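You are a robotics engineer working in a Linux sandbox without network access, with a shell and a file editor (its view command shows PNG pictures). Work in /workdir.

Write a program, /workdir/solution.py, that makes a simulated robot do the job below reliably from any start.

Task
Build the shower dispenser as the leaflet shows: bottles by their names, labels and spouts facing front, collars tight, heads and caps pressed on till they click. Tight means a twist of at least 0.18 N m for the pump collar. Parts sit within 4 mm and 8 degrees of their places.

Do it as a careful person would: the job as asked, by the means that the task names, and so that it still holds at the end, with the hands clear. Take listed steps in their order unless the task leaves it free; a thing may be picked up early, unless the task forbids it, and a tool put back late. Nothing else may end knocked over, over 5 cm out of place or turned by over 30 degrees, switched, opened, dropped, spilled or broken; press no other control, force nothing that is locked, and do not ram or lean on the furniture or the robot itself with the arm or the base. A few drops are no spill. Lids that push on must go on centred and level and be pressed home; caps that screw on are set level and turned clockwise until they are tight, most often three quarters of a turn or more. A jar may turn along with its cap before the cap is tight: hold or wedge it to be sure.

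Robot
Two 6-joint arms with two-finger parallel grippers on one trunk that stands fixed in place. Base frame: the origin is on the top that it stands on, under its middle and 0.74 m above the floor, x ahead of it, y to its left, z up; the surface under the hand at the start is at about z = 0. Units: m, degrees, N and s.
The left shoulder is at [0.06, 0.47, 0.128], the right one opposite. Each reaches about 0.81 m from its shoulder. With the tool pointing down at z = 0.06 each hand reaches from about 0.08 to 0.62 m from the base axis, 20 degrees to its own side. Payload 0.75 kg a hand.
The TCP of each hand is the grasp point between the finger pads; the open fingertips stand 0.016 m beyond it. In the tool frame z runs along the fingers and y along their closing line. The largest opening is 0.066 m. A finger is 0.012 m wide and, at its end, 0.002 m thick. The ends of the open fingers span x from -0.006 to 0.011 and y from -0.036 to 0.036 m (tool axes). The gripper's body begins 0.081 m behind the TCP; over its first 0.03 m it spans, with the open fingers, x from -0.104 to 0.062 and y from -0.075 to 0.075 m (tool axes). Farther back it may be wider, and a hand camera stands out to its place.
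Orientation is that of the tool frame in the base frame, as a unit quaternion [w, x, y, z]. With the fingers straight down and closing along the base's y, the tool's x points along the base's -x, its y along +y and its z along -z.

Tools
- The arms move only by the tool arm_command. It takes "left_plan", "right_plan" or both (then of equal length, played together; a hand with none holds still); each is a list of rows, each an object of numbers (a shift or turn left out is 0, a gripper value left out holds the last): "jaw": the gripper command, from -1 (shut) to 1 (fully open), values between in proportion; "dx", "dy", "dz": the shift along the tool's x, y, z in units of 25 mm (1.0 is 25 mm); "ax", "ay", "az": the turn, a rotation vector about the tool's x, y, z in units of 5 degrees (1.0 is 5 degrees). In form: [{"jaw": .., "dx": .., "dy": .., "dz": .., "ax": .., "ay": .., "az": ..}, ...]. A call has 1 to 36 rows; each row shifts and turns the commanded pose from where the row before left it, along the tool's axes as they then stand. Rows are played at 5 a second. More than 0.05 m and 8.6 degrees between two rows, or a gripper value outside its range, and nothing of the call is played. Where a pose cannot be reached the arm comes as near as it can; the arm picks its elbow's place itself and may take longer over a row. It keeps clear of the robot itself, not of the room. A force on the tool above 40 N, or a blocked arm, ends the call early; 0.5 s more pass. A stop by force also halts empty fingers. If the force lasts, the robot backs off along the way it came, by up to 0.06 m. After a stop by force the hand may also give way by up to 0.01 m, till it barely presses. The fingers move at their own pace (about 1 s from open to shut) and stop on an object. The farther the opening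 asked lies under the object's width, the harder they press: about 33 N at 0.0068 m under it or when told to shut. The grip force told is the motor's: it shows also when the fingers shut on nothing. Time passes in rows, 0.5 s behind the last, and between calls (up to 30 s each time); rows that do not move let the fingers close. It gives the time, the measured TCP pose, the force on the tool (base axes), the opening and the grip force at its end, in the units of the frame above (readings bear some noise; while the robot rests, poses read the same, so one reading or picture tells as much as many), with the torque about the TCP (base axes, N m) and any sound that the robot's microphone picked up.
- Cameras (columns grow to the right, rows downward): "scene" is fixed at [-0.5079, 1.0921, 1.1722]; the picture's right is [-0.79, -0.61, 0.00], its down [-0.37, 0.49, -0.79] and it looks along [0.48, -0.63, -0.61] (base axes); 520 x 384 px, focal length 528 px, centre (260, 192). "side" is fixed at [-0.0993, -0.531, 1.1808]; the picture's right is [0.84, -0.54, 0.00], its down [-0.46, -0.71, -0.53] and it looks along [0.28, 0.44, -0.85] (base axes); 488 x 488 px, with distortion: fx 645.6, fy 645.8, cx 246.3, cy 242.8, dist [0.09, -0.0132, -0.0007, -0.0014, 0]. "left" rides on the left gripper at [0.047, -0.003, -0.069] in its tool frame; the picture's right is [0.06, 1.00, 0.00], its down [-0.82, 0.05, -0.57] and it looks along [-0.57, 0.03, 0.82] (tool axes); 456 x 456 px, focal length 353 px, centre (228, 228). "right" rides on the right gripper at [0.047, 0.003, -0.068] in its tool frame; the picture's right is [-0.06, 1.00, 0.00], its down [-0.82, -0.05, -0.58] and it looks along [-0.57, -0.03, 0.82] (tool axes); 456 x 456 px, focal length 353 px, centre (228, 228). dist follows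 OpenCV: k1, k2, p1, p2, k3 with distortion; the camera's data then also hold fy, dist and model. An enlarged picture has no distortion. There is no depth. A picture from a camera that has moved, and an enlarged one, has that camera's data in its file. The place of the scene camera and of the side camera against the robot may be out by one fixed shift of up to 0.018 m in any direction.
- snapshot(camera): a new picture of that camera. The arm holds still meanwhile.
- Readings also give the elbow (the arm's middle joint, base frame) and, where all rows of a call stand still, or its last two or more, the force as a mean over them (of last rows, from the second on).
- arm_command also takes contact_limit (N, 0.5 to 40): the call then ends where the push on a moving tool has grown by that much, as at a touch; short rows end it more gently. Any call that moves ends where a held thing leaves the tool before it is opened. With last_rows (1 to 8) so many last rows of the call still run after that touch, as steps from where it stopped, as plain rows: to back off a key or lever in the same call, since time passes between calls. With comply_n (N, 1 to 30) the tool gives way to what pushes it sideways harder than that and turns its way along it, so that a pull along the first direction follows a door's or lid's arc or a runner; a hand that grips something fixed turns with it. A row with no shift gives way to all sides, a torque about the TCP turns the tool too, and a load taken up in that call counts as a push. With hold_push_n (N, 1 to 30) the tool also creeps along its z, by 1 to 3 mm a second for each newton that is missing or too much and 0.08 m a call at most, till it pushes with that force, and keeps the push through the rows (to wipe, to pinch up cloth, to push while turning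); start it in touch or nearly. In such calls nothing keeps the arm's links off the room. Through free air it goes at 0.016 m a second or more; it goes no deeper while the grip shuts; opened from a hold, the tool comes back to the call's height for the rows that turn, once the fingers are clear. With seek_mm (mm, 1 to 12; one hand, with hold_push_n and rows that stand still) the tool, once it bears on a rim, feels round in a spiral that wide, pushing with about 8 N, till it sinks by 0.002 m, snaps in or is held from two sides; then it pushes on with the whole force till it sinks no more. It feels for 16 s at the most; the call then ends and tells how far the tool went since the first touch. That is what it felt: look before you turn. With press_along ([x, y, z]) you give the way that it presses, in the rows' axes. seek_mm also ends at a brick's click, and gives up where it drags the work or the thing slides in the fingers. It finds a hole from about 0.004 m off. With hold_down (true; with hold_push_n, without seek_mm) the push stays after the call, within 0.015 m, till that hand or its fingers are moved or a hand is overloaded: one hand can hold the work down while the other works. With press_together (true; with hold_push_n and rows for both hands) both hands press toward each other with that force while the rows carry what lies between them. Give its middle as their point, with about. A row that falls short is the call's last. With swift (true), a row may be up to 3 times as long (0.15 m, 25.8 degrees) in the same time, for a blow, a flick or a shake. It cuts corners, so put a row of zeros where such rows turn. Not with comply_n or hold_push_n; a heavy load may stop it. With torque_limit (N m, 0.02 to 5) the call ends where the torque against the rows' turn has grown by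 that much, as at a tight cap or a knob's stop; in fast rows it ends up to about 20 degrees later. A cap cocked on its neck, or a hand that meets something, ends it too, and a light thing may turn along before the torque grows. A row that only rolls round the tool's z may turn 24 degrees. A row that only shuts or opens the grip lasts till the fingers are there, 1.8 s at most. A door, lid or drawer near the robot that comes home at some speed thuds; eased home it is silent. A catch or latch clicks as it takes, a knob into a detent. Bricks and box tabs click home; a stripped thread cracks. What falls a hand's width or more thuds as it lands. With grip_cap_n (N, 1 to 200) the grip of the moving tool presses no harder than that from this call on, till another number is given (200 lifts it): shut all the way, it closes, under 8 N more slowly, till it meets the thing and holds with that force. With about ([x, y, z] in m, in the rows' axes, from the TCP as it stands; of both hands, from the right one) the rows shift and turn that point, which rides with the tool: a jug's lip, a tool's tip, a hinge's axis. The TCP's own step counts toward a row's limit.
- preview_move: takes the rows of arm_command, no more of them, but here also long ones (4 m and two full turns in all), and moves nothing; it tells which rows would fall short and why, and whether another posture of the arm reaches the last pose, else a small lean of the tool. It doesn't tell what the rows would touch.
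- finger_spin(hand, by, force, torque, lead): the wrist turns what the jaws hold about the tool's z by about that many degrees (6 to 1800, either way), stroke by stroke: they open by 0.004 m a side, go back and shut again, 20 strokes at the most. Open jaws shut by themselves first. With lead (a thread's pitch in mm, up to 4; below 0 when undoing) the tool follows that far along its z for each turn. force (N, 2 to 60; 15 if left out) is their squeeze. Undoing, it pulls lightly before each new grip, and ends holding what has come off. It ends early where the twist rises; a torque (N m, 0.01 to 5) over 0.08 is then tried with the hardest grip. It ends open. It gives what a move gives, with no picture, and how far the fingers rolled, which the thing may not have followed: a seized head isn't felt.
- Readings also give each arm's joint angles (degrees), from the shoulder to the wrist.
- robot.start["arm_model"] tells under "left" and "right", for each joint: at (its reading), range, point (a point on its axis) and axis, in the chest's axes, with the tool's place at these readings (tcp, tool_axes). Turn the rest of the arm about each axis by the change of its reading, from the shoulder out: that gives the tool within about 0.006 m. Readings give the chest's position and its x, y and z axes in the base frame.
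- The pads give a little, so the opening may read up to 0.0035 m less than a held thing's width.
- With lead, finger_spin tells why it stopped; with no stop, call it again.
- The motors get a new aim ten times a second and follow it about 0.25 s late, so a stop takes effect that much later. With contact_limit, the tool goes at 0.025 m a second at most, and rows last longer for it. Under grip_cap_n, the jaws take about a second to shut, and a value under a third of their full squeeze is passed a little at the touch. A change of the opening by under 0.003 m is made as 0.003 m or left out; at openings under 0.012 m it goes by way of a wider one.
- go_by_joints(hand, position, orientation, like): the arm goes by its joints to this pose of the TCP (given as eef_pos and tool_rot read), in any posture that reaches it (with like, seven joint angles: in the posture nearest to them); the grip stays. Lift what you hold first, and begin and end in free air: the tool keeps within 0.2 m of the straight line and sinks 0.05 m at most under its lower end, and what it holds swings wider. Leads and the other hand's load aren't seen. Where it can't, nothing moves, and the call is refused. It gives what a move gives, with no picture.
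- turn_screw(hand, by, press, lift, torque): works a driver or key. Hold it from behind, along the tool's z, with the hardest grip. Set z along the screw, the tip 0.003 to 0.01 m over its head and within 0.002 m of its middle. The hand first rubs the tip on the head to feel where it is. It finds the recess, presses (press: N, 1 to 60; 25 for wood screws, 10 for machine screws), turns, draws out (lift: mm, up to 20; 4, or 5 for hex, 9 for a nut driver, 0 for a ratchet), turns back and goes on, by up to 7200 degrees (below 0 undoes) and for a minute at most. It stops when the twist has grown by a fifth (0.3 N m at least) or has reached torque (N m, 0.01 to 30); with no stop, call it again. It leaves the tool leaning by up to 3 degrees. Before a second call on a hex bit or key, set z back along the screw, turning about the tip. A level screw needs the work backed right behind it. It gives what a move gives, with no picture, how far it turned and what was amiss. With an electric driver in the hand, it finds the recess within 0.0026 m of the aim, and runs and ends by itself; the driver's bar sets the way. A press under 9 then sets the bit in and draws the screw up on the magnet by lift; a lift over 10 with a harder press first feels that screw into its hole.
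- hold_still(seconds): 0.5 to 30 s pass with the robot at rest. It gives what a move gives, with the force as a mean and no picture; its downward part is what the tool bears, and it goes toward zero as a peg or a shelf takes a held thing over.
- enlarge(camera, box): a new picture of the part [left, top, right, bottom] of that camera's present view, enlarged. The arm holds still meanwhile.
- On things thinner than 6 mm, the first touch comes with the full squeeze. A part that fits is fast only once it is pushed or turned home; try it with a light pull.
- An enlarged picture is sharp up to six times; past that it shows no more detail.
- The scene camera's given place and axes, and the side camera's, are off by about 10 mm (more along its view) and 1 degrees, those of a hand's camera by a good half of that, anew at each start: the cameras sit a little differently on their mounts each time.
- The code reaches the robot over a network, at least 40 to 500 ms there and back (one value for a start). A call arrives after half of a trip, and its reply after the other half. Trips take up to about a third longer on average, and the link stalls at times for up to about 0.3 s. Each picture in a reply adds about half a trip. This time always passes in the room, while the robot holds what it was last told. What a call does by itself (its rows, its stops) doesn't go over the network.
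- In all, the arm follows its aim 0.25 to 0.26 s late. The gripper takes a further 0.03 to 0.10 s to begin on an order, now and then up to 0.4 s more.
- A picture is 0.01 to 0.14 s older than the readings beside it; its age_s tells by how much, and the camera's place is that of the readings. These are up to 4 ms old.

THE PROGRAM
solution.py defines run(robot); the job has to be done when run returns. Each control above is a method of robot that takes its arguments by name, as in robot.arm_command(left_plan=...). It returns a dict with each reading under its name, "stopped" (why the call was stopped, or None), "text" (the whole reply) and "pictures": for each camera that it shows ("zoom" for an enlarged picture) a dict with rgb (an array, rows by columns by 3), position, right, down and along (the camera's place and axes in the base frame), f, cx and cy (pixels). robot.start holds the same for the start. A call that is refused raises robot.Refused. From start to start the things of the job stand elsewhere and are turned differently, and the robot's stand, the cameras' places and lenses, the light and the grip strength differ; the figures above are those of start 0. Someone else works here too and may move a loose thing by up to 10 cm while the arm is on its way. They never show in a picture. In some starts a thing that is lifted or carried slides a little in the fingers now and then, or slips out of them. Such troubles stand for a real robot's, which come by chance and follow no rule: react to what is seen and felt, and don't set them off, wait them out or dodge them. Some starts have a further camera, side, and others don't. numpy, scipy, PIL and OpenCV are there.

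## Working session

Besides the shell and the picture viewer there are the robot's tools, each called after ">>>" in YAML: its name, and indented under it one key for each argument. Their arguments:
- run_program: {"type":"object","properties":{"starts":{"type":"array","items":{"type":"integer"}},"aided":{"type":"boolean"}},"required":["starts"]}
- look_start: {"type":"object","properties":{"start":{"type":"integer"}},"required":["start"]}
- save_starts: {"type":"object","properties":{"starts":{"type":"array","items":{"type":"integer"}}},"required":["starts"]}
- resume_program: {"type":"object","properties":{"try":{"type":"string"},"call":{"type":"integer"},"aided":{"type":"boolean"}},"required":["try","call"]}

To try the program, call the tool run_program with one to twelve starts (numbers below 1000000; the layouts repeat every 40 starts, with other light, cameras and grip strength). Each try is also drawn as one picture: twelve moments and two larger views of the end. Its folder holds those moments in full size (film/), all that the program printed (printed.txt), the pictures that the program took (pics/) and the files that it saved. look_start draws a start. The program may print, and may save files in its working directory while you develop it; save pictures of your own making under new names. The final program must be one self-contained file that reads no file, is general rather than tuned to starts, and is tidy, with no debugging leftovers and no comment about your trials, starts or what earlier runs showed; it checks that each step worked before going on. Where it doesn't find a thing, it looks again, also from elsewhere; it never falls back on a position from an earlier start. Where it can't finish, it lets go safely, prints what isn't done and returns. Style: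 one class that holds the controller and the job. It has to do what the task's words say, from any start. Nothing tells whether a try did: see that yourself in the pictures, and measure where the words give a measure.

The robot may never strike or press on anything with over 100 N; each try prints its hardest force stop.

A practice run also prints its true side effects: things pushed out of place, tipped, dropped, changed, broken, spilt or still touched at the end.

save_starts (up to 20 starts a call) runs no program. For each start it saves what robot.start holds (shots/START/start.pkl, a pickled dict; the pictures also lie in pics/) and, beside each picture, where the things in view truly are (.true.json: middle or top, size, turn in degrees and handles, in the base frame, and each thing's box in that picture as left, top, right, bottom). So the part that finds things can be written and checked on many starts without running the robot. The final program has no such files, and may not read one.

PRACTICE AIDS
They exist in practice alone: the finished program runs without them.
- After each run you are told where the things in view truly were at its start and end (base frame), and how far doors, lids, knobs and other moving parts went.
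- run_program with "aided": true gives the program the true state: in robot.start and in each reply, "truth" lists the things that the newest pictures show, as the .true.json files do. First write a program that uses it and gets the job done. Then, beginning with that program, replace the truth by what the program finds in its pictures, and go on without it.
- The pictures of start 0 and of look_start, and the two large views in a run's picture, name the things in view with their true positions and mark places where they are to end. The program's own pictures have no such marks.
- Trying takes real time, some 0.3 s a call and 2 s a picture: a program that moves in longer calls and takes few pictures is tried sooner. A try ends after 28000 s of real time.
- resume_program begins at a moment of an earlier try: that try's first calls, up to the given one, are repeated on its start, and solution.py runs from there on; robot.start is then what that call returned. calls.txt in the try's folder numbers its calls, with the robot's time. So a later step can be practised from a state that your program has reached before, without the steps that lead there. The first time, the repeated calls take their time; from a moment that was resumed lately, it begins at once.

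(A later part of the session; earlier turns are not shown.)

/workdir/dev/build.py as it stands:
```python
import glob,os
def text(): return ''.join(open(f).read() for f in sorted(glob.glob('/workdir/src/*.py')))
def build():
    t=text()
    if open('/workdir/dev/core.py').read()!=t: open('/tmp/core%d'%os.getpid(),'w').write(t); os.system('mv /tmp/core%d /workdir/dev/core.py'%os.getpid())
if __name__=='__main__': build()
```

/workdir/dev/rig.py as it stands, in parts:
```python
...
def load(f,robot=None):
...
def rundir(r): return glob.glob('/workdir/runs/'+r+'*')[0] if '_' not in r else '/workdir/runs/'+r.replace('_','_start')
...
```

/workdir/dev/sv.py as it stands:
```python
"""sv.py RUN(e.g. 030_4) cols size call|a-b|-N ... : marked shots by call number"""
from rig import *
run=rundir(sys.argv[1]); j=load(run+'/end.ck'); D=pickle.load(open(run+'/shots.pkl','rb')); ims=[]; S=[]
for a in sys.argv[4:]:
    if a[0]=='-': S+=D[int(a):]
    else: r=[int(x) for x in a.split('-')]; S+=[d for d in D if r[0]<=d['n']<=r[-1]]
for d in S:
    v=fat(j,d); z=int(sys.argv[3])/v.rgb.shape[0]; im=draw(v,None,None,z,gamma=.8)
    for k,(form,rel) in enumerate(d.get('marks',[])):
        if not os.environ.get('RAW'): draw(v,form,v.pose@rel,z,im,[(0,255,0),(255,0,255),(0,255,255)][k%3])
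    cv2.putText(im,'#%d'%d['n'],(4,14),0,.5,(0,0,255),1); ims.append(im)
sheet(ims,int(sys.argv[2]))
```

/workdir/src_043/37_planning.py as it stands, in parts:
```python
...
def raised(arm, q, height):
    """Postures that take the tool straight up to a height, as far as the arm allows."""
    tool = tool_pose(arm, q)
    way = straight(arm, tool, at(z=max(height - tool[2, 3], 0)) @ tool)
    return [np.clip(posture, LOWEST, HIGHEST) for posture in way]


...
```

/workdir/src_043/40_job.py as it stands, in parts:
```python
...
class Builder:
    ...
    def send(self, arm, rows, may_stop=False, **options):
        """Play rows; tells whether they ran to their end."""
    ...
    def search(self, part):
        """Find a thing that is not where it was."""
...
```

>>> run_program:
  starts: [44,48,49,50,52,53,55,56,57,58]
  aided: true

```text
start 44: the program ran to its end; ended at 2361 s after 1304 calls; force stops 2, the hardest at 43 N; side effects: shower head3 is still touched; picture: runs/043_start44/film.png
truly, at the start (base frame, m): lock bar middle [0.261, 0.38, 0.004], turned -92.0 degrees; drip grid middle [0.005, 0.242, 0.007], turned -161.0 degrees; shampoo dispenser bottle middle [0.347, 0.355, 0.056], turned -101.0 degrees; soap pump middle [0.421, -0.157, 0.074], turned -117.0 degrees; conditioner dispenser bottle middle [0.349, 0.451, 0.056], turned -115.0 degrees; soap pump middle [0.398, -0.202, 0.074], turned -117.0 degrees; shower gel dispenser bottle middle [0.349, 0.17, 0.056], turned -32.0 degrees; soap pump middle [0.375, -0.246, 0.074], turned -117.0 degrees; pump collar middle [0.334, -0.062, 0.008], turned -26.0 degrees; pump head middle [0.091, 0.034, 0.009], turned 28.0 degrees; pump collar middle [0.265, -0.152, 0.008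], turned -108.0 degrees; pump head middle [0.186, -0.147, 0.009], turned -148.0 degrees; pump collar middle [0.275, -0.228, 0.008], turned -83.0 degrees; pump head middle [0.058, -0.143, 0.009], turned -63.0 degrees; lock cap middle [0.087, 0.116, 0.008], turned -57.0 degrees; lock cap middle [0.139, -0.078, 0.008], turned 60.0 degrees
truly, at the end (base frame, m): lock bar middle [0.247, 0.101, 0.115], turned -91.0 degrees; drip grid middle [0.192, 0.102, 0.029], turned -91.0 degrees; shampoo dispenser bottle middle [0.249, 0.173, 0.078], turned -92.0 degrees; soap pump middle [0.25, 0.173, 0.1], turned -76.0 degrees; conditioner dispenser bottle middle [0.249, 0.102, 0.078], turned -90.0 degrees; soap pump middle [0.249, 0.101, 0.1], turned -83.0 degrees; shower gel dispenser bottle middle [0.248, 0.029, 0.078], turned -90.0 degrees; soap pump middle [0.248, 0.028, 0.1], turned -74.0 degrees; pump collar middle [0.249, 0.173, 0.131], turned -62.0 degrees; pump head middle [0.235, 0.174, 0.162], turned -92.0 degrees; pump collar middle [0.249, 0.102, 0.131], turned 91.0 degrees; pump head middle [0.234, 0.101, 0.162], turned -90.0 degrees; pump collar middle [0.248, 0.029, 0.131], turned -45.0 degrees; pump head middle [0.227, 0.384, 0.25], turned -146.0 degrees; lock cap middle [0.249, 0.215, 0.127], turned 79.0 degrees; lock cap middle [0.247, -0.011, 0.127], turned 14.0 degrees
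Trying again: the pump head does not sit in its place
Trying again: the pump head did not click
Trying again: the pump head did not click
Trying again: the pump head is no longer on its seat
FAILED the pump head is not to be seen
16 seen, worst 228.5 mm 66 deg; BAD(1) pump head 228mm 66deg

start 48: the program ran to its end; ended at 2253 s after 1108 calls; force stops 0; side effects: none; picture: runs/043_start48/film.png
truly, at the start (base frame, m): lock bar middle [0.27, 0.337, 0.004], turned 98.0 degrees; drip grid middle [0.089, 0.202, 0.007], turned -104.0 degrees; shampoo dispenser bottle middle [0.44, 0.315, 0.056], turned -54.0 degrees; soap pump middle [0.467, -0.193, 0.074], turned -87.0 degrees; conditioner dispenser bottle middle [0.454, 0.449, 0.056], turned -144.0 degrees; soap pump middle [0.469, -0.243, 0.074], turned -87.0 degrees; shower gel dispenser bottle middle [0.431, 0.211, 0.056], turned -100.0 degrees; soap pump middle [0.472, -0.293, 0.074], turned -87.0 degrees; pump collar middle [0.345, -0.114, 0.008], turned -97.0 degrees; pump head middle [0.144, -0.117, 0.009], turned 41.0 degrees; pump collar middle [0.37, -0.219, 0.008], turned -78.0 degrees; pump head middle [0.309, -0.233, 0.009], turned -92.0 degrees; pump collar middle [0.35, -0.317, 0.008], turned -89.0 degrees; pump head middle [0.194, -0.345, 0.009], turned -142.0 degrees; lock cap middle [0.175, -0.029, 0.008], turned -76.0 degrees; lock cap middle [0.139, 0.04, 0.008], turned -85.0 degrees
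truly, at the end (base frame, m): lock bar middle [0.3, 0.049, 0.115], turned -90.0 degrees; drip grid middle [0.244, 0.049, 0.029], turned -90.0 degrees; shampoo dispenser bottle middle [0.3, 0.122, 0.078], turned -92.0 degrees; soap pump middle [0.3, 0.122, 0.1], turned 12.0 degrees; conditioner dispenser bottle middle [0.3, 0.05, 0.078], turned -92.0 degrees; soap pump middle [0.3, 0.051, 0.1], turned -36.0 degrees; shower gel dispenser bottle middle [0.301, -0.022, 0.078], turned -91.0 degrees; soap pump middle [0.3, -0.022, 0.1], turned -58.0 degrees; pump collar middle [0.3, 0.122, 0.131], turned -165.0 degrees; pump head middle [0.286, 0.122, 0.162], turned -90.0 degrees; pump collar middle [0.3, 0.05, 0.131], turned -25.0 degrees; pump head middle [0.285, 0.051, 0.162], turned -90.0 degrees; pump collar middle [0.301, -0.022, 0.131], turned -96.0 degrees; pump head middle [0.285, -0.022, 0.162], turned -91.0 degrees; lock cap middle [0.3, -0.063, 0.127], turned 165.0 degrees; lock cap middle [0.3, 0.163, 0.127], turned 4.0 degrees
DONE
16 seen, worst 2.0 mm 2 deg; OK

start 49: the program ran to its end; ended at 2010 s after 1114 calls; force stops 0; side effects: none; picture: runs/043_start49/film.png
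truly, at the start (base frame, m): lock bar middle [0.464, 0.321, 0.004], turned -95.0 degrees; drip grid middle [0.244, 0.269, 0.007], turned 49.0 degrees; shampoo dispenser bottle middle [0.365, 0.311, 0.056], turned 21.0 degrees; soap pump middle [0.42, -0.273, 0.074], turned -97.0 degrees; conditioner dispenser bottle middle [0.378, 0.474, 0.056], turned -52.0 degrees; soap pump middle [0.414, -0.323, 0.074], turned -97.0 degrees; shower gel dispenser bottle middle [0.455, 0.11, 0.056], turned -81.0 degrees; soap pump middle [0.408, -0.372, 0.074], turned -97.0 degrees; pump collar middle [0.168, -0.09, 0.008], turned -134.0 degrees; pump head middle [0.142, -0.164, 0.009], turned 120.0 degrees; pump collar middle [0.297, -0.17, 0.008], turned -53.0 degrees; pump head middle [0.214, -0.227, 0.009], turned -85.0 degrees; pump collar middle [0.297, -0.294, 0.008], turned -85.0 degrees; pump head middle [0.302, -0.228, 0.009], turned -96.0 degrees; lock cap middle [0.153, -0.003, 0.008], turned -28.0 degrees; lock cap middle [0.192, -0.041, 0.008], turned -97.0 degrees
truly, at the end (base frame, m): lock bar middle [0.3, 0.0, 0.115], turned 90.0 degrees; drip grid middle [0.244, 0.0, 0.029], turned -90.0 degrees; shampoo dispenser bottle middle [0.3, 0.072, 0.078], turned -91.0 degrees; conditioner dispenser bottle middle [0.3, 0.0, 0.078], turned -93.0 degrees; shower gel dispenser bottle middle [0.299, -0.073, 0.078], turned -89.0 degrees; soap pump middle [0.299, -0.072, 0.1], turned 180.0 degrees; pump collar middle [0.3, 0.072, 0.131], turned -173.0 degrees; pump head middle [0.286, 0.072, 0.162], turned -90.0 degrees; pump collar middle [0.3, 0.0, 0.131], turned -63.0 degrees; pump head middle [0.285, -0.072, 0.162], turned -90.0 degrees; pump collar middle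 [0.299, -0.073, 0.131], turned -120.0 degrees; pump head middle [0.285, 0.0, 0.162], turned -91.0 degrees; lock cap middle [0.3, 0.113, 0.127], turned 2.0 degrees; lock cap middle [0.3, -0.113, 0.127], turned 156.0 degrees; pump stand middle [0.413, -0.322, 0.054], turned -96.0 degrees; glass cleaner trigger middle [0.635, 0.603, 0.225], turned to -0.0 degrees (shut 0.0, open 20.0)
truly, parts that move: glass cleaner trigger turns from 0 (shut) to 20 (open) degrees: -0 at the start, -0 to -0 on the way, -0 at the end
DONE
14 seen, worst 1.5 mm 3 deg; OK

start 50: the program ran to its end; ended at 2072 s after 1137 calls; force stops 0; side effects: none; picture: runs/043_start50/film.png
truly, at the start (base frame, m): lock bar middle [0.313, 0.382, 0.004], turned -94.0 degrees; drip grid middle [0.159, 0.215, 0.007], turned 107.0 degrees; shampoo dispenser bottle middle [0.423, 0.269, 0.056], turned -52.0 degrees; soap pump middle [0.411, -0.345, 0.074], turned -97.0 degrees; conditioner dispenser bottle middle [0.508, 0.269, 0.056], turned 46.0 degrees; soap pump middle [0.405, -0.395, 0.074], turned -97.0 degrees; shower gel dispenser bottle middle [0.425, 0.112, 0.056], turned -70.0 degrees; soap pump middle [0.399, -0.444, 0.074], turned -97.0 degrees; pump collar middle [0.384, -0.184, 0.008], turned -57.0 degrees; pump head middle [0.336, -0.251, 0.009], turned -64.0 degrees; pump collar middle [0.413, -0.269, 0.008], turned -62.0 degrees; pump head middle [0.184, -0.226, 0.009], turned 127.0 degrees; pump collar middle [0.313, -0.38, 0.008], turned -119.0 degrees; pump head middle [0.215, -0.403, 0.009], turned -79.0 degrees; lock cap middle [0.11, -0.026, 0.008], turned 152.0 degrees; lock cap middle [0.134, -0.072, 0.008], turned -69.0 degrees
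truly, at the end (base frame, m): lock bar middle [0.301, -0.05, 0.115], turned 90.0 degrees; drip grid middle [0.244, -0.051, 0.029], turned 90.0 degrees; shampoo dispenser bottle middle [0.3, 0.022, 0.078], turned -89.0 degrees; conditioner dispenser bottle middle [0.299, -0.049, 0.078], turned -90.0 degrees; soap pump middle [0.3, -0.05, 0.1], turned -58.0 degrees; shower gel dispenser bottle middle [0.3, -0.122, 0.078], turned -92.0 degrees; soap pump middle [0.3, -0.122, 0.1], turned 30.0 degrees; pump collar middle [0.3, 0.022, 0.131], turned -105.0 degrees; pump head middle [0.284, 0.022, 0.162], turned -90.0 degrees; pump collar middle [0.299, -0.049, 0.131], turned 129.0 degrees; pump head middle [0.285, -0.05, 0.162], turned -90.0 degrees; pump collar middle [0.3, -0.122, 0.131], turned -53.0 degrees; pump head middle [0.285, -0.122, 0.162], turned -90.0 degrees; lock cap middle [0.3, 0.063, 0.127], turned -162.0 degrees; lock cap middle [0.3, -0.163, 0.127], turned -144.0 degrees; pump stand middle [0.405, -0.395, 0.054], turned -97.0 degrees
DONE
15 seen, worst 2.4 mm 2 deg; OK

start 52: the program ran to its end; ended at 1982 s after 1097 calls; force stops 0; side effects: none; picture: runs/043_start52/film.png
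truly, at the start (base frame, m): lock bar middle [0.284, 0.343, 0.004], turned 77.0 degrees; drip grid middle [0.119, 0.244, 0.007], turned -92.0 degrees; shampoo dispenser bottle middle [0.359, 0.159, 0.056], turned -115.0 degrees; soap pump middle [0.427, -0.284, 0.074], turned -96.0 degrees; conditioner dispenser bottle middle [0.393, 0.316, 0.056], turned 124.0 degrees; soap pump middle [0.422, -0.333, 0.074], turned -96.0 degrees; shower gel dispenser bottle middle [0.413, 0.053, 0.056], turned -81.0 degrees; soap pump middle [0.417, -0.383, 0.074], turned -96.0 degrees; pump collar middle [0.333, -0.225, 0.008], turned -106.0 degrees; pump head middle [0.186, -0.216, 0.009], turned 137.0 degrees; pump collar middle [0.309, -0.317, 0.008], turned -80.0 degrees; pump head middle [0.103, -0.216, 0.009], turned 79.0 degrees; pump collar middle [0.296, -0.375, 0.008], turned -157.0 degrees; pump head middle [0.298, -0.427, 0.009], turned -101.0 degrees; lock cap middle [0.199, 0.042, 0.008], turned 2.0 degrees; lock cap middle [0.096, -0.075, 0.008], turned 96.0 degrees
truly, at the end (base frame, m): lock bar middle [0.301, -0.05, 0.115], turned -90.0 degrees; drip grid middle [0.244, -0.05, 0.029], turned -90.0 degrees; shampoo dispenser bottle middle [0.3, 0.022, 0.078], turned -92.0 degrees; soap pump middle [0.3, 0.023, 0.1], turned -63.0 degrees; conditioner dispenser bottle middle [0.299, -0.049, 0.078], turned -90.0 degrees; soap pump middle [0.3, -0.049, 0.1], turned -44.0 degrees; shower gel dispenser bottle middle [0.3, -0.122, 0.078], turned -92.0 degrees; soap pump middle [0.3, -0.122, 0.1], turned -58.0 degrees; pump collar middle [0.3, 0.022, 0.131], turned -99.0 degrees; pump head middle [0.285, 0.023, 0.162], turned -91.0 degrees; pump collar middle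 [0.299, -0.049, 0.131], turned -133.0 degrees; pump head middle [0.285, -0.049, 0.162], turned -90.0 degrees; pump collar middle [0.3, -0.122, 0.131], turned 163.0 degrees; pump head middle [0.285, -0.122, 0.162], turned -90.0 degrees; lock cap middle [0.3, 0.063, 0.127], turned 121.0 degrees; lock cap middle [0.3, -0.163, 0.127], turned -173.0 degrees
DONE
16 seen, worst 2.3 mm 2 deg; OK

start 53: the program ran to its end; ended at 2031 s after 1109 calls; force stops 0; side effects: none; picture: runs/043_start53/film.png
truly, at the start (base frame, m): lock bar middle [0.289, 0.268, 0.004], turned 84.0 degrees; drip grid middle [0.128, 0.296, 0.007], turned 20.0 degrees; shampoo dispenser bottle middle [0.468, 0.239, 0.056], turned 90.0 degrees; soap pump middle [0.416, -0.228, 0.074], turned -64.0 degrees; conditioner dispenser bottle middle [0.424, 0.318, 0.056], turned 104.0 degrees; soap pump middle [0.438, -0.273, 0.074], turned -64.0 degrees; shower gel dispenser bottle middle [0.466, 0.076, 0.056], turned -69.0 degrees; soap pump middle [0.46, -0.318, 0.074], turned -64.0 degrees; pump collar middle [0.42, -0.116, 0.008], turned -81.0 degrees; pump head middle [0.105, -0.082, 0.009], turned -106.0 degrees; pump collar middle [0.313, -0.226, 0.008], turned -84.0 degrees; pump head middle [0.179, -0.266, 0.009], turned 92.0 degrees; pump collar middle [0.312, -0.373, 0.008], turned -114.0 degrees; pump head middle [0.31, -0.3, 0.009], turned 123.0 degrees; lock cap middle [0.188, 0.075, 0.008], turned -93.0 degrees; lock cap middle [0.291, -0.169, 0.008], turned 122.0 degrees
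truly, at the end (base frame, m): lock bar middle [0.3, -0.001, 0.115], turned 90.0 degrees; drip grid middle [0.244, 0.0, 0.029], turned -90.0 degrees; shampoo dispenser bottle middle [0.3, 0.072, 0.078], turned -92.0 degrees; soap pump middle [0.301, 0.071, 0.1], turned -27.0 degrees; conditioner dispenser bottle middle [0.3, 0.0, 0.078], turned -92.0 degrees; soap pump middle [0.3, 0.0, 0.1], turned -31.0 degrees; shower gel dispenser bottle middle [0.3, -0.073, 0.078], turned -91.0 degrees; soap pump middle [0.3, -0.072, 0.1], turned -18.0 degrees; pump collar middle [0.3, 0.072, 0.131], turned 65.0 degrees; pump head middle [0.286, 0.071, 0.162], turned -90.0 degrees; pump collar middle [0.3, 0.0, 0.131], turned -79.0 degrees; pump head middle [0.285, 0.0, 0.162], turned -91.0 degrees; pump collar middle [0.3, -0.073, 0.131], turned -150.0 degrees; pump head middle [0.285, -0.072, 0.162], turned -90.0 degrees; lock cap middle [0.3, 0.113, 0.127], turned -48.0 degrees; lock cap middle [0.3, -0.113, 0.127], turned 48.0 degrees
DONE
16 seen, worst 1.1 mm 2 deg; OK

start 55: the program ran to its end; ended at 2077 s after 1170 calls; force stops 0; side effects: none; picture: runs/043_start55/film.png
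truly, at the start (base frame, m): lock bar middle [0.227, 0.318, 0.004], turned -90.0 degrees; drip grid middle [0.109, 0.224, 0.007], turned -91.0 degrees; shampoo dispenser bottle middle [0.376, 0.292, 0.056], turned -97.0 degrees; soap pump middle [0.419, -0.195, 0.074], turned -91.0 degrees; conditioner dispenser bottle middle [0.354, 0.398, 0.056], turned -90.0 degrees; soap pump middle [0.418, -0.245, 0.074], turned -91.0 degrees; shower gel dispenser bottle middle [0.308, 0.257, 0.056], turned -84.0 degrees; soap pump middle [0.417, -0.295, 0.074], turned -91.0 degrees; pump collar middle [0.377, -0.055, 0.008], turned -42.0 degrees; pump head middle [0.22, -0.185, 0.009], turned -86.0 degrees; pump collar middle [0.331, -0.28, 0.008], turned -56.0 degrees; pump head middle [0.129, -0.267, 0.009], turned -117.0 degrees; pump collar middle [0.258, -0.364, 0.008], turned -174.0 degrees; pump head middle [0.256, -0.258, 0.009], turned -79.0 degrees; lock cap middle [0.143, 0.091, 0.008], turned -2.0 degrees; lock cap middle [0.11, -0.005, 0.008], turned -85.0 degrees
truly, at the end (base frame, m): lock bar middle [0.25, 0.0, 0.115], turned -90.0 degrees; drip grid middle [0.195, -0.001, 0.029], turned -90.0 degrees; shampoo dispenser bottle middle [0.25, 0.072, 0.078], turned -92.0 degrees; conditioner dispenser bottle middle [0.25, 0.0, 0.078], turned -89.0 degrees; soap pump middle [0.249, 0.0, 0.1], turned -23.0 degrees; shower gel dispenser bottle middle [0.25, -0.072, 0.078], turned -92.0 degrees; soap pump middle [0.25, -0.072, 0.1], turned -47.0 degrees; pump collar middle [0.25, 0.072, 0.131], turned -2.0 degrees; pump head middle [0.235, 0.071, 0.162], turned -91.0 degrees; pump collar middle [0.25, 0.0, 0.131], turned 27.0 degrees; pump head middle [0.236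, -0.072, 0.162], turned -90.0 degrees; pump collar middle [0.25, -0.072, 0.131], turned -121.0 degrees; pump head middle [0.235, 0.0, 0.162], turned -90.0 degrees; lock cap middle [0.25, 0.113, 0.127], turned 103.0 degrees; lock cap middle [0.25, -0.113, 0.127], turned -69.0 degrees; pump stand middle [0.417, -0.245, 0.054], turned -91.0 degrees
DONE
15 seen, worst 1.4 mm 2 deg; OK

start 56: the program ran to its end; ended at 2334 s after 1195 calls; force stops 0; side effects: none; picture: runs/043_start56/film.png
truly, at the start (base frame, m): lock bar middle [0.257, 0.389, 0.004], turned -91.0 degrees; drip grid middle [-0.002, 0.287, 0.007], turned -171.0 degrees; shampoo dispenser bottle middle [0.342, 0.41, 0.056], turned -59.0 degrees; soap pump middle [0.445, -0.114, 0.074], turned -94.0 degrees; conditioner dispenser bottle middle [0.471, 0.477, 0.056], turned -151.0 degrees; soap pump middle [0.441, -0.164, 0.074], turned -94.0 degrees; shower gel dispenser bottle middle [0.37, 0.293, 0.056], turned -76.0 degrees; soap pump middle [0.437, -0.214, 0.074], turned -94.0 degrees; pump collar middle [0.322, -0.063, 0.008], turned -67.0 degrees; pump head middle [0.178, -0.071, 0.009], turned -99.0 degrees; pump collar middle [0.304, -0.134, 0.008], turned 135.0 degrees; pump head middle [0.091, -0.076, 0.009], turned -125.0 degrees; pump collar middle [0.239, -0.16, 0.008], turned -102.0 degrees; pump head middle [0.241, -0.217, 0.009], turned -95.0 degrees; lock cap middle [0.17, 0.259, 0.008], turned 123.0 degrees; lock cap middle [0.107, 0.049, 0.008], turned -116.0 degrees
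truly, at the end (base frame, m): lock bar middle [0.25, 0.1, 0.115], turned -90.0 degrees; drip grid middle [0.194, 0.099, 0.029], turned -90.0 degrees; shampoo dispenser bottle middle [0.251, 0.171, 0.078], turned -91.0 degrees; soap pump middle [0.25, 0.172, 0.1], turned -52.0 degrees; conditioner dispenser bottle middle [0.25, 0.1, 0.078], turned -92.0 degrees; soap pump middle [0.251, 0.1, 0.1], turned -60.0 degrees; shower gel dispenser bottle middle [0.25, 0.028, 0.078], turned -90.0 degrees; pump collar middle [0.251, 0.171, 0.131], turned -88.0 degrees; pump head middle [0.235, 0.172, 0.162], turned -90.0 degrees; pump collar middle [0.25, 0.1, 0.131], turned -98.0 degrees; pump head middle [0.236, 0.1, 0.162], turned -90.0 degrees; pump collar middle [0.25, 0.028, 0.131], turned -94.0 degrees; pump head middle [0.235, 0.029, 0.162], turned -90.0 degrees; lock cap middle [0.25, 0.213, 0.127], turned 154.0 degrees; lock cap middle [0.25, -0.013, 0.127], turned 47.0 degrees; pump stand middle [0.441, -0.164, 0.054], turned -94.0 degrees
DONE
16 seen, worst 1.5 mm 2 deg; OK

start 57: the program ran to its end; ended at 2529 s after 1164 calls; force stops 0; side effects: none; picture: runs/043_start57/film.png
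truly, at the start (base frame, m): lock bar middle [0.469, 0.267, 0.004], turned 97.0 degrees; drip grid middle [0.024, 0.131, 0.007], turned 1.0 degrees; shampoo dispenser bottle middle [0.325, 0.269, 0.056], turned -111.0 degrees; soap pump middle [0.385, -0.238, 0.074], turned -97.0 degrees; conditioner dispenser bottle middle [0.307, 0.42, 0.056], turned -145.0 degrees; soap pump middle [0.379, -0.287, 0.074], turned -97.0 degrees; shower gel dispenser bottle middle [0.366, 0.131, 0.056], turned -92.0 degrees; soap pump middle [0.372, -0.337, 0.074], turned -97.0 degrees; pump collar middle [0.356, -0.089, 0.008], turned -91.0 degrees; pump head middle [0.159, -0.174, 0.009], turned -74.0 degrees; pump collar middle [0.247, -0.261, 0.008], turned 148.0 degrees; pump head middle [0.065, -0.228, 0.009], turned -69.0 degrees; pump collar middle [0.231, -0.371, 0.008], turned -67.0 degrees; pump head middle [0.164, -0.373, 0.009], turned 139.0 degrees; lock cap middle [0.105, 0.045, 0.008], turned 87.0 degrees; lock cap middle [0.12, 0.002, 0.008], turned -56.0 degrees
truly, at the end (base frame, m): lock bar middle [0.25, -0.001, 0.115], turned -90.0 degrees; drip grid middle [0.194, 0.0, 0.029], turned -90.0 degrees; shampoo dispenser bottle middle [0.25, 0.071, 0.078], turned -90.0 degrees; soap pump middle [0.25, 0.071, 0.1], turned 89.0 degrees; conditioner dispenser bottle middle [0.249, 0.0, 0.078], turned -90.0 degrees; soap pump middle [0.249, 0.001, 0.1], turned -49.0 degrees; shower gel dispenser bottle middle [0.25, -0.072, 0.078], turned -92.0 degrees; soap pump middle [0.25, -0.072, 0.1], turned -63.0 degrees; pump collar middle [0.25, 0.071, 0.131], turned 174.0 degrees; pump head middle [0.235, 0.071, 0.162], turned -89.0 degrees; pump collar middle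 [0.249, 0.0, 0.131], turned 129.0 degrees; pump head middle [0.235, 0.001, 0.162], turned -91.0 degrees; pump collar middle [0.25, -0.072, 0.131], turned -14.0 degrees; pump head middle [0.235, -0.072, 0.162], turned -90.0 degrees; lock cap middle [0.25, 0.113, 0.127], turned 134.0 degrees; lock cap middle [0.25, -0.113, 0.127], turned -44.0 degrees
DONE
16 seen, worst 2.2 mm 2 deg; OK

start 58: the program ran to its end; ended at 2241 s after 1151 calls; force stops 3, the hardest at 78 N; side effects: shower head2 is still touched; shower bar is still touched; picture: runs/043_start58/film.png
truly, at the start (base frame, m): lock bar middle [0.454, 0.361, 0.004], turned 87.0 degrees; drip grid middle [0.007, 0.259, 0.007], turned -113.0 degrees; shampoo dispenser bottle middle [0.19, 0.31, 0.056], turned 89.0 degrees; soap pump middle [0.395, -0.071, 0.074], turned -103.0 degrees; conditioner dispenser bottle middle [0.354, 0.499, 0.056], turned -66.0 degrees; soap pump middle [0.384, -0.12, 0.074], turned -103.0 degrees; shower gel dispenser bottle middle [0.354, 0.279, 0.056], turned 153.0 degrees; soap pump middle [0.373, -0.168, 0.074], turned -103.0 degrees; pump collar middle [0.242, -0.095, 0.008], turned -98.0 degrees; pump head middle [0.149, -0.075, 0.009], turned -94.0 degrees; pump collar middle [0.255, -0.15, 0.008], turned -62.0 degrees; pump head middle [0.046, -0.105, 0.009], turned -102.0 degrees; pump collar middle [0.292, -0.255, 0.008], turned -70.0 degrees; pump head middle [0.153, -0.265, 0.009], turned -75.0 degrees; lock cap middle [0.058, 0.116, 0.008], turned -37.0 degrees; lock cap middle [0.091, 0.076, 0.008], turned -68.0 degrees
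truly, at the end (base frame, m): lock bar middle [0.137, 0.269, 0.115], turned -130.0 degrees; drip grid middle [0.094, 0.306, 0.029], turned -130.0 degrees; shampoo dispenser bottle middle [0.182, 0.326, 0.078], turned -130.0 degrees; soap pump middle [0.182, 0.325, 0.1], turned 110.0 degrees; conditioner dispenser bottle middle [0.138, 0.27, 0.078], turned -130.0 degrees; soap pump middle [0.137, 0.269, 0.1], turned -128.0 degrees; shower gel dispenser bottle middle [0.091, 0.215, 0.078], turned -130.0 degrees; soap pump middle [0.091, 0.215, 0.1], turned -124.0 degrees; pump collar middle [0.182, 0.326, 0.131], turned -9.0 degrees; pump head middle [0.172, 0.336, 0.161], turned -135.0 degrees; pump collar middle [0.138, 0.27, 0.131], turned -111.0 degrees; pump head middle [0.151, 0.326, 0.138], turned -136.0 degrees; pump collar middle [0.091, 0.216, 0.131], turned -86.0 degrees; pump head middle [0.153, -0.265, 0.009], turned -75.0 degrees; lock cap middle [0.065, 0.184, 0.127], turned -56.0 degrees; lock cap middle [0.209, 0.358, 0.127], turned -77.0 degrees
Trying again: the pump head cannot be set down as it is held
Trying again: stopped in row 23 (left hand): the force on the tool passed its limit at 47 N (the readings are from after the stop); the commanded pose is now the measured one
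Trying again: the base is not to be seen
Trying again: stopped in row 24 (left hand): the force on the tool passed its limit at 78 N (the readings are from after the stop); the commanded pose is now the measured one
FAILED stopped in row 6 (left hand): the force on the tool passed its limit at 68 N (the readings are from after the stop); the commanded pose is now the measured one
16 seen, worst 516.9 mm 88 deg; BAD(2) pump head 33mm 88deg, pump head 517mm 55deg
```

```bash
cd /workdir; grep -n INSTALL runs/043_start44/log.txt | tail -3; awk '/INSTALL pump head/{c++} c>=3' runs/043_start44/log.txt | cut -c1-170 | sed 's/  */ /g' | head -70
```

```text
212:#963 INSTALL pump head 0.07 t1756
234:#1023 INSTALL pump head 0.00 t1854
256:#1083 INSTALL pump head -0.07 t1953
#1083 INSTALL pump head -0.07 t1953
#1087 plan right 120 -10 0.24 [ 93 6 128 -11 39 -133] 
#1091 still_there examine [-0. 0. -0. 0. 0. 0.2] q0.96 n69 c0.93
#1093 still_there examine [ 0. -0. 0.1 0.1 -0.1 0.1] q0.90 n69 c0.88
#1098 take refit [ 0. 0. -0.1 0.1 -0.1 -0.3] q0.96 n31 
#1102 grip [-0.3 -0.3 0.2 -0. 0.1 -0.1] q0.90 w0.0198 
#1103 sight_dispenser fit [ 0.1 -0.1 -0.2 0. 0.1 -0.1] q0.72 n387 
#1106 grip [ 0.1 0.2 0.7 0.1 0.2 -1. ] q0.92 w0.0198 
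#1106 aim refit [-0.2 -0.2 0. 0. -0. -0. ] q0.85 n23 
#1113 lower [ 0.3 0.3 15.5] -> [ 0.1 -0.3 8.2 0.6 -0.1 0. ] BLOCKED
#1115 grip [-0.1 -0.2 0.2 -0. 0.2 -0.1] q0.88 w0.0198 
#1115 aim refit [-0.3 0. 0. -0. -0. -0. ] q0.86 n22 
#1124 lower [-0.4 0.3 15.4] -> [ 1.5 0.9 8.1 0.6 -0.4 0.1] BLOCKED
#1126 grip [ -4.8 0.1 1.5 -0. -22.6 -0.4] q0.89 w0.0198 SLID
#1126 aim refit [ 0.3 -0.2 0. 0. 0. 0. ] q0.67 n45 
#1136 lower [-0.1 0.1 14.8] -> [ 0.7 1.7 7. 0.8 -0.5 0.1] 
#1137 seated head [-0. -0.1 0.8 0.1 0. -0.2] q0.80 n34 
#1142 sight_dispenser fit [ 0.1 -0.1 -0.4 0.1 -0. 0.1] q0.82 n511 
#1142 sits on_seat [-6.1 -3.1 -1.7 -0.2 -0.7 -3.6] q0.51 n64 
#1142 TROUBLE the pump head does not sit in its place
#1148 plan left 300 0 0.01 [-68 24 66 2 88 -93] 
#1151 still_there examine [-3.4 -1.8 0.3 0.1 -0. -8.8] q0.43 n61 c0.71
#1153 still_there examine [-1.2 -0.4 0.8 -0. -0. 0.3] q0.51 n63 c0.66
#1158 take refit [-0.9 -0.9 0.2 -0. -0.1 5.4] q0.54 n43 
#1162 grip [ -7.9 0.1 5.5 -0. -23.6 -0.1] q0.66 w0.0195 SLID
#1163 sight_dispenser fit [ 0. 0.3 0.3 -0.2 0. -0.1] q0.69 n413 
#1166 grip [ 0.8 0.4 -0.7 0. -0. -0.4] q0.54 w0.0195 
#1166 aim refit [0. 0. 0. 0. 0. 0.] q0.00 n0 
#1176 lower [-0.4 -0.1 14.3] -> [ 0. -1.1 6.2 -0.9 0.1 0.1] 
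#1177 seated head [0.1 0. 1.3 0.6 0.2 1.6] q0.61 n50 
#1182 sight_dispenser fit [-0.1 0.1 -0.5 0. -0. -0. ] q0.71 n446 
#1182 sits on_seat [-3. 3. 1.4 -0.7 -2.1 2. ] q0.71 n78 
#1185 sight_dispenser fit [ 0.2 -0.3 0.3 -0.3 -0.1 0.1] q0.66 n390 
#1185 revisit refit [-1.7 4. 0.2 -0.8 -0.7 5.7] q0.52 n59 
#1185 contrast 0.96
#1190 lower [-0.5 0.1 5.6] -> [ 1.3 0.5 0.7 0.1 -0.1 0.3] 
#1203 STOP stopped in row 10 (left hand): the force on the tool passed its limit at 42 N (the readings are from after the
#1203 push 13 [-0.1 2.6 -2.2 1.8 -0.1 0.7] [-1.8, 5.1, 1.9]
#1206 TROUBLE the pump head did not click
#1211 sight_dispenser fit [-0.2 0.3 -0.2 0.1 -0. 0.1] q0.63 n406 
#1211 revisit refit [-2.5 5. 0.3 -0.8 -0. 4.9] q0.52 n59 
#1211 contrast 0.98
#1220 lower [-0.3 -0.7 3.9] -> [ 0.7 -0.8 1. -0.7 -0.3 0. ] 
#1233 STOP stopped in row 10 (left hand): the force on the tool passed its limit at 43 N (the readings are from after the
#1233 push 13 [-0.9 1.4 -2.4 1.8 0.5 0. ] [-2.0, 5.0, -0.2]
#1236 TROUBLE the pump head did not click
#1241 sight_dispenser fit [ 0.2 -0.2 -0.5 0.1 -0.1 0. ] q0.64 n408 
#1241 revisit refit [ 0. -0.2 0.3 -0.4 0.2 -0.6] q0.30 n61 
#1241 SEARCH base
#1243 found (0.245 0.102 0.000 y-1 t0)
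#1245 sight_dispenser fit [-0.1 0.5 -0.3 0. -0.2 0.1] q0.68 n384 
#1245 revisit refit [-4.6 2.1 -0.5 -0.6 -0.6 -7.5] q0.34 n58 
#1245 TROUBLE the pump head is no longer on its seat
#1247 SEARCH pump head
#1303 TROUBLE the pump head is not to be seen
#1303 FAILED the pump head is not to be seen
#1304 VERDICT 16 seen, worst 228.5 mm 66 deg; BAD(1) pump head 228mm 66deg
#1304 real 3704 cpu 197
```

```bash
cd /workdir && awk '/INSTALL pump head/{c++} c>=2' runs/043_start58/log.txt | cut -c1-170 | sed 's/  */ /g' | head -60; grep -c YIELD runs/043*/log.txt | tr '\n' ' '
```

```text
#1017 INSTALL pump head 0.00 t1966
#1019 plan left 90 0 0.68 [-91 55 41 2 83 101] 
#1023 still_there examine [ 0.7 -0.4 -0.2 -0. -0.1 -0.9] q0.94 n71 c0.83
#1025 still_there examine [ 0.2 -0. -0.1 -0. -0.1 -0. ] q0.92 n71 c0.76
#1033 take refit [-0.1 -0.2 -0.2 0. -0. -0.6] q0.96 n56 
#1036 SHORT left hand out of reach, approached as far as the arm can: row 8 (row 8: the arm would meet the robot's body; short by 0.007 m and 0.0 degrees)
#1037 grip [ 3.7 0. -2.9 0.1 -0.5 -21.8] q0.59 w0.0199 SLID
#1039 TROUBLE the pump head cannot be set down as it is held
#1040 SHORT left hand out of reach, approached as far as the arm can: row 1 (row 1: joint 5 at its end (1 is at the shoulder); short by 0.014 m and 2.0 degrees)
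#1041 grip [-2.3 -0. 4.4 0. 18.2 0.2] q0.75 w0.0199 SLID
#1044 LANDING (0.100 0.320 0.000 y0 t0)
#1045 SHORT left hand out of reach, approached as far as the arm can: row 4 (row 4: the arm would meet the robot's body; short by 0.009 m and 1.0 degrees)
#1046 grip [ 0.9 0.1 -9.8 0. -28. 0.2] q0.60 w0.0199 SLID
#1047 SHORT left hand out of reach, approached as far as the arm can: row 1 (row 1: joint 5 at its end (1 is at the shoulder); short by 0.026 m and 1.0 degrees)
#1048 SHORT left hand out of reach, approached as far as the arm can: row 1 (row 1: the arm would meet the robot's body; short by 0.008 m and 1.0 degrees)
#1049 SHORT left hand out of reach, approached as far as the arm can: row 1 (row 1: joint 5 at its end (1 is at the shoulder); short by 0.031 m and 2.0 degrees)
#1050 SHORT left hand out of reach, approached as far as the arm can: row 1 (row 1: the arm would meet the robot's body; short by 0.009 m and 1.0 degrees)
#1050 settle BLOCKED [ -41.8 -335.8 77.9 32.8 7.5 10. ]
#1051 SHORT left hand out of reach, approached as far as the arm can: row 1 (row 1: joint 5 at its end (1 is at the shoulder); short by 0.03 m and 2.0 degrees)
#1052 SHORT left hand out of reach, approached as far as the arm can: row 1 (row 1: the arm would meet the robot's body; short by 0.009 m and 1.0 degrees)
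#1052 lower [ -41.8 -335.8 85.9] -> [ -41.5 -335.7 84.5 32.8 7.5 10. ] BLOCKED
#1053 SHORT left hand out of reach, approached as far as the arm can: row 1 (row 1: joint 5 at its end (1 is at the shoulder); short by 0.033 m and 2.0 degrees)
#1055 SHORT left hand out of reach, approached as far as the arm can: row 1 (row 1: joint 5 at its end (1 is at the shoulder); short by 0.007 m and 1.0 degrees)
#1060 plan left 240 -10 0.55 [-68 -15 152 -6 51 -32] 
#1062 SHORT left hand out of reach, approached as far as the arm can: row 3 (row 3: the arm would meet the robot's body; short by 0.033 m and 4.0 degrees)
#1063 still_there examine [0. 0. 0. 0. 0. 0.] q0.00 n0 c-0.25
#1063 SEARCH pump head
#1064 SHORT left hand out of reach, approached as far as the arm can: row 1 (row 1: the arm would meet the robot's body; short by 0.01 m and 3.0 degrees)
#1065 SHORT left hand out of reach, approached as far as the arm can: row 2 (row 2: the arm would meet the robot's body; short by 0.026 m and 2.0 degrees)
#1067 SHORT left hand out of reach, approached as far as the arm can: row 1 (row 1: joint 5 at its end (1 is at the shoulder); short by 0.011 m and 1.0 degrees)
#1070 SHORT left hand out of reach, approached as far as the arm can: row 1 (row 1: joint 5 at its end (1 is at the shoulder); short by 0.022 m and 5.0 degrees)
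#1071 SHORT left hand out of reach, approached as far as the arm can: row 1 (row 1: joint 5 at its end (1 is at the shoulder); short by 0.012 m and 5.0 degrees)
#1073 SHORT left hand out of reach, approached as far as the arm can: row 1 (row 1: the arm would meet the robot's body; short by 0.007 m and 3.0 degrees)
#1074 SHORT left hand out of reach, approached as far as the arm can: row 1 (row 1: the arm would meet the robot's body; short by 0.029 m and 3.0 degrees)
#1075 SHORT left hand out of reach, approached as far as the arm can: row 1 (row 1: joint 5 at its end (1 is at the shoulder); short by 0.005 m and 2.0 degrees)
#1077 SHORT left hand out of reach, approached as far as the arm can: row 1 (row 1: the arm would meet the robot's body; short by 0.007 m and 3.0 degrees)
#1078 SHORT left hand out of reach, approached as far as the arm can: row 2 (row 2: joint 5 at its end (1 is at the shoulder); short by 0.01 m and 2.0 degrees)
#1080 SHORT left hand out of reach, approached as far as the arm can: row 3 (row 3: the arm would meet the robot's body; short by 0.006 m and 2.0 degrees)
#1083 SHORT left hand out of reach, approached as far as the arm can: row 6 (row 6: joint 5 at its end (1 is at the shoulder); short by 0.009 m and 2.0 degrees)
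#1085 SHORT left hand out of reach, approached as far as the arm can: row 1 (row 1: joint 5 at its end (1 is at the shoulder); short by 0.04 m and 4.0 degrees)
#1087 SHORT left hand out of reach, approached as far as the arm can: row 1 (row 1: joint 5 at its end (1 is at the shoulder); short by 0.024 m and 1.0 degrees)
#1089 SHORT left hand out of reach, approached as far as the arm can: row 1 (row 1: joint 5 at its end (1 is at the shoulder); short by 0.02 m and 5.0 degrees)
#1091 SHORT left hand out of reach, approached as far as the arm can: row 1 (row 1: joint 5 at its end (1 is at the shoulder); short by 0.008 m and 4.0 degrees)
#1093 SHORT left hand out of reach, approached as far as the arm can: row 24 (row 24: joint 5 at its end (1 is at the shoulder); short by 0.005 m and 1.0 degrees)
#1095 STOP stopped in row 23 (left hand): the force on the tool passed its limit at 47 N (the readings are from after the
#1095 TROUBLE stopped in row 23 (left hand): the force on the tool passed its limit at 47 N (the readings are from after the stop); the commanded pose is now the measure
#1097 SEARCH pump head
#1103 found (0.108 0.053 0.000 y-98 t0)
#1105 plan left 270 10 0.12 [-83 18 109 -2 43 17] 
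#1108 still_there examine [ 0. 0.1 -0. -0. 0. -1.3] q0.07 n72 c-0.00
#1108 SEARCH pump head
#1114 found (0.110 -0.038 0.000 y170 t0)
#1116 plan left 105 0 0.01 [-85 38 73 2 68 -89] 
#1119 still_there examine [-3.4 1.8 -0. 0. -0. -2.2] q0.50 n70 c0.64
#1121 still_there examine [ 1.1 -0.1 0.4 0. 0. -0.1] q0.52 n70 c0.70
#1127 take refit [-0.5 0.9 -0.1 -0. -0. 13.2] q0.51 n52 
#1131 grip [-5. 0.4 4.7 0.1 26.1 -0.3] q0.56 w0.0175 SLID
#1132 sight_dispenser fit [-0.7 -0.4 1. 0. 0. 0.4] q0.10 n595 
#1132 sight_dispenser refit [-0.4 -0.3 0.5 0. -0. 0.5] q0.07 n597 
#1132 SEARCH base
runs/043_start44/log.txt:0 runs/043_start48/log.txt:0 runs/043_start49/log.txt:0 runs/043_start50/log.txt:0 runs/043_start52/log.txt:0 runs/043_start53/log.txt:0 runs/043_start55/log.txt:0 runs/043_start56/log.txt:0 runs/043_start57/log.txt:0 runs/043_start58/log.txt:0 
```

```bash
cd /workdir/dev; python3 - <<'E'
from rig import *
L=pickle.load(open(rundir('043_58')+'/log.pkl','rb'))
for l in L:
    if 1019<=l['call']<=1050: a=l['left']; print(l['call'],a['q'].round().astype(int),a['c'].round().astype(int),a['T'].round(3),np.round(a['F'][:3]))
E
grep -c SHORT ../runs/03[478]*/log.txt ../runs/04*/log.txt | grep -v ":0"; python3 sv.py 043_58 4 400 1023 1037 1041 1046
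```

```text
1020 [-57  -2  95   2  87 -90] [-57  -3  95   2  86 -90] [0.255 0.18  0.216] [ 4. -6.  2.]
1021 [-91  58  30   2 112  99] [-91  53  33   2  92 101] [ 0.065 -0.045  0.063] [ 1. 17. -1.]
1022 [-91  57  29   3  94 101] [-91  53  33   2  92 101] [ 0.061 -0.11   0.066] [ -0. -17.   0.]
1024 [-91  55  37   2  87 101] [-91  52  39   2  85 102] [ 0.059 -0.112  0.043] [  0. -18.  -1.]
1026 [-91  55  37   2  87 101] [-91  52  39   2  85 102] [ 0.059 -0.111  0.044] [ 0. -6. -2.]
1027 [-91  55  41   2  84 101] [-91  54  42   1  83 102] [ 0.059 -0.107  0.026] [ 0. 17. -2.]
1028 [-91  55  40   2  83 101] [-91  55  42   1  82 102] [ 0.059 -0.112  0.023] [-0. -1.  2.]
1029 [-91  55  42   2  83 102] [-91  55  43   1  82 102] [ 0.059 -0.107  0.016] [-0.  8.  2.]
1030 [-91  55  40   2  83 101] [-91  55  42   2  82 102] [ 0.058 -0.109  0.02 ] [0. 8. 0.]
1031 [-91  56  41   2  83 101] [-91  55  43   1  82 102] [ 0.058 -0.108  0.018] [ 0. -4.  2.]
1032 [-91  55  41   2  83 101] [-91  55  43   1  82 102] [ 0.058 -0.108  0.018] [-1. -6.  6.]
1034 [-91  55  40   2  84 101] [-91  53  41   1  83 102] [ 0.058 -0.108  0.025] [-0. -4. -3.]
1035 [-91  55  37   2  88 102] [-91  52  38   1  87 102] [ 0.059 -0.108  0.045] [ 0.  3. -4.]
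1036 [-91  50  32   2 117 102] [-64   8  82   1  88 116] [ 0.062 -0.026  0.13 ] [ -1. -10.  -0.]
1040 [-92  56  17   2 125 102] [-90  52  35   1 120 103] [ 0.052 -0.033  0.144] [-0.  9. -2.]
1045 [-92  57  30   2 123 102] [-62 -18 147 -11  64 146] [ 0.052 -0.011  0.083] [ 0. -8. -2.]
1047 [-92  58  26   2 125 102] [-91 -29 161  15  42 100] [ 0.052 -0.014  0.101] [-0. 14. -3.]
1048 [-92  57  29   2 124 102] [-91 -29 161  15  42 100] [ 0.052 -0.012  0.09 ] [ -1. -16.   2.]
1049 [-92  58  26   2 125 102] [-91 -29 163  17  40  99] [ 0.052 -0.015  0.102] [ 0. 14. -2.]
1050 [-92  57  28   2 124 102] [-91 -29 163  17  40  99] [ 0.052 -0.013  0.095] [  0. -13.   2.]
../runs/037_start18/log.txt:10
../runs/043_start58/log.txt:29
```

View /workdir/view/a.png

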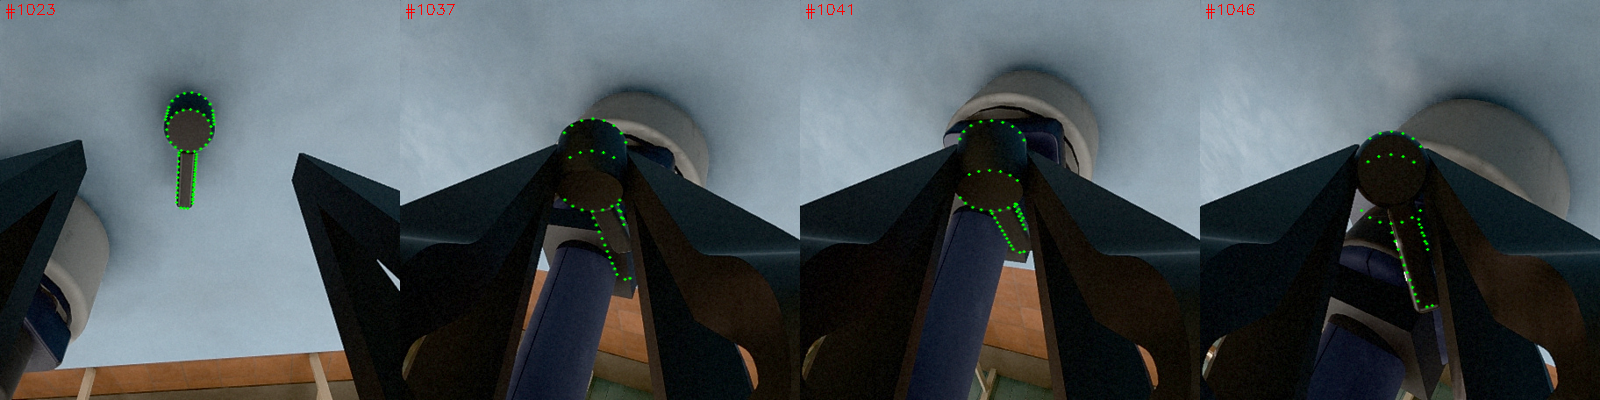

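```bash
cd /workdir/dev
grep -h SHORT ../runs/037_start18/log.txt | cut -c1-150 | head -4; python3 - <<'E'
import glob,re,collections,numpy as np
D=collections.defaultdict(list)
for f in glob.glob('/workdir/runs/03[78]*/log.txt')+glob.glob('/workdir/runs/04[23]*/log.txt'):
    if '042_start44' in f: continue
    k=None; prev=''
    for l in open(f):
        if 'INSTALL' in l: k=l.split()[-3]
        m=re.search(r'lower .*-> \[(.*)\]',l)
        if m and 'aim' in prev: D[k].append((float(m[1].split()[2]),f.split('/')[-2].replace('start','')+l.split()[0]))
        prev=l
for k in D: z=np.array([d[0] for d in D[k]]); print(k,len(z),np.percentile(z,[0,10,50,80,90]),sorted(D[k])[-12:])
E
python3 sv.py 043_44 4 400 1106 1115 1126 1137 1142 1153 1182 1185
```

```text
#964   SHORT left hand out of reach, approached as far as the arm can: row 8 (row 8: the arm would meet the robot's body; short by 0.004 m and 0.0 deg
#966   SHORT left hand out of reach, approached as far as the arm can: row 1 (row 1: joint 5 at its end (1 is at the shoulder); short by 0.019 m and 2
#969   SHORT left hand out of reach, approached as far as the arm can: row 1 (row 1: the arm would meet the robot's body; short by 0.017 m and 7.0 deg
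#970   SHORT left hand out of reach, approached as far as the arm can: row 7 (row 7: joint 5 at its end (1 is at the shoulder); short by 0.008 m and 6
cap 78 [-0.5   0.6   1.2   1.8   2.13] [(2.0, '038_32#373'), (2.0, '042_50#318'), (2.1, '038_23#388'), (2.1, '043_44#344'), (2.2, '037_17#415'), (2.2, '038_31#373'), (2.2, '043_57#314'), (2.3, '038_25#319'), (2.5, '037_22#351'), (8.2, '043_52#335'), (8.9, '043_53#376'), (9.9, '043_58#311')]
head 125 [3.6  4.3  5.2  7.02 8.16] [(8.2, '043_44#1113'), (8.4, '043_58#977'), (9.2, '037_20#961'), (9.5, '038_25#1110'), (9.8, '038_25#1120'), (9.8, '038_25#1129'), (10.9, '038_25#1192'), (11.2, '038_25#1182'), (11.5, '038_25#1159'), (11.5, '038_25#1172'), (11.7, '038_25#1150'), (12.1, '038_25#1141')]
```

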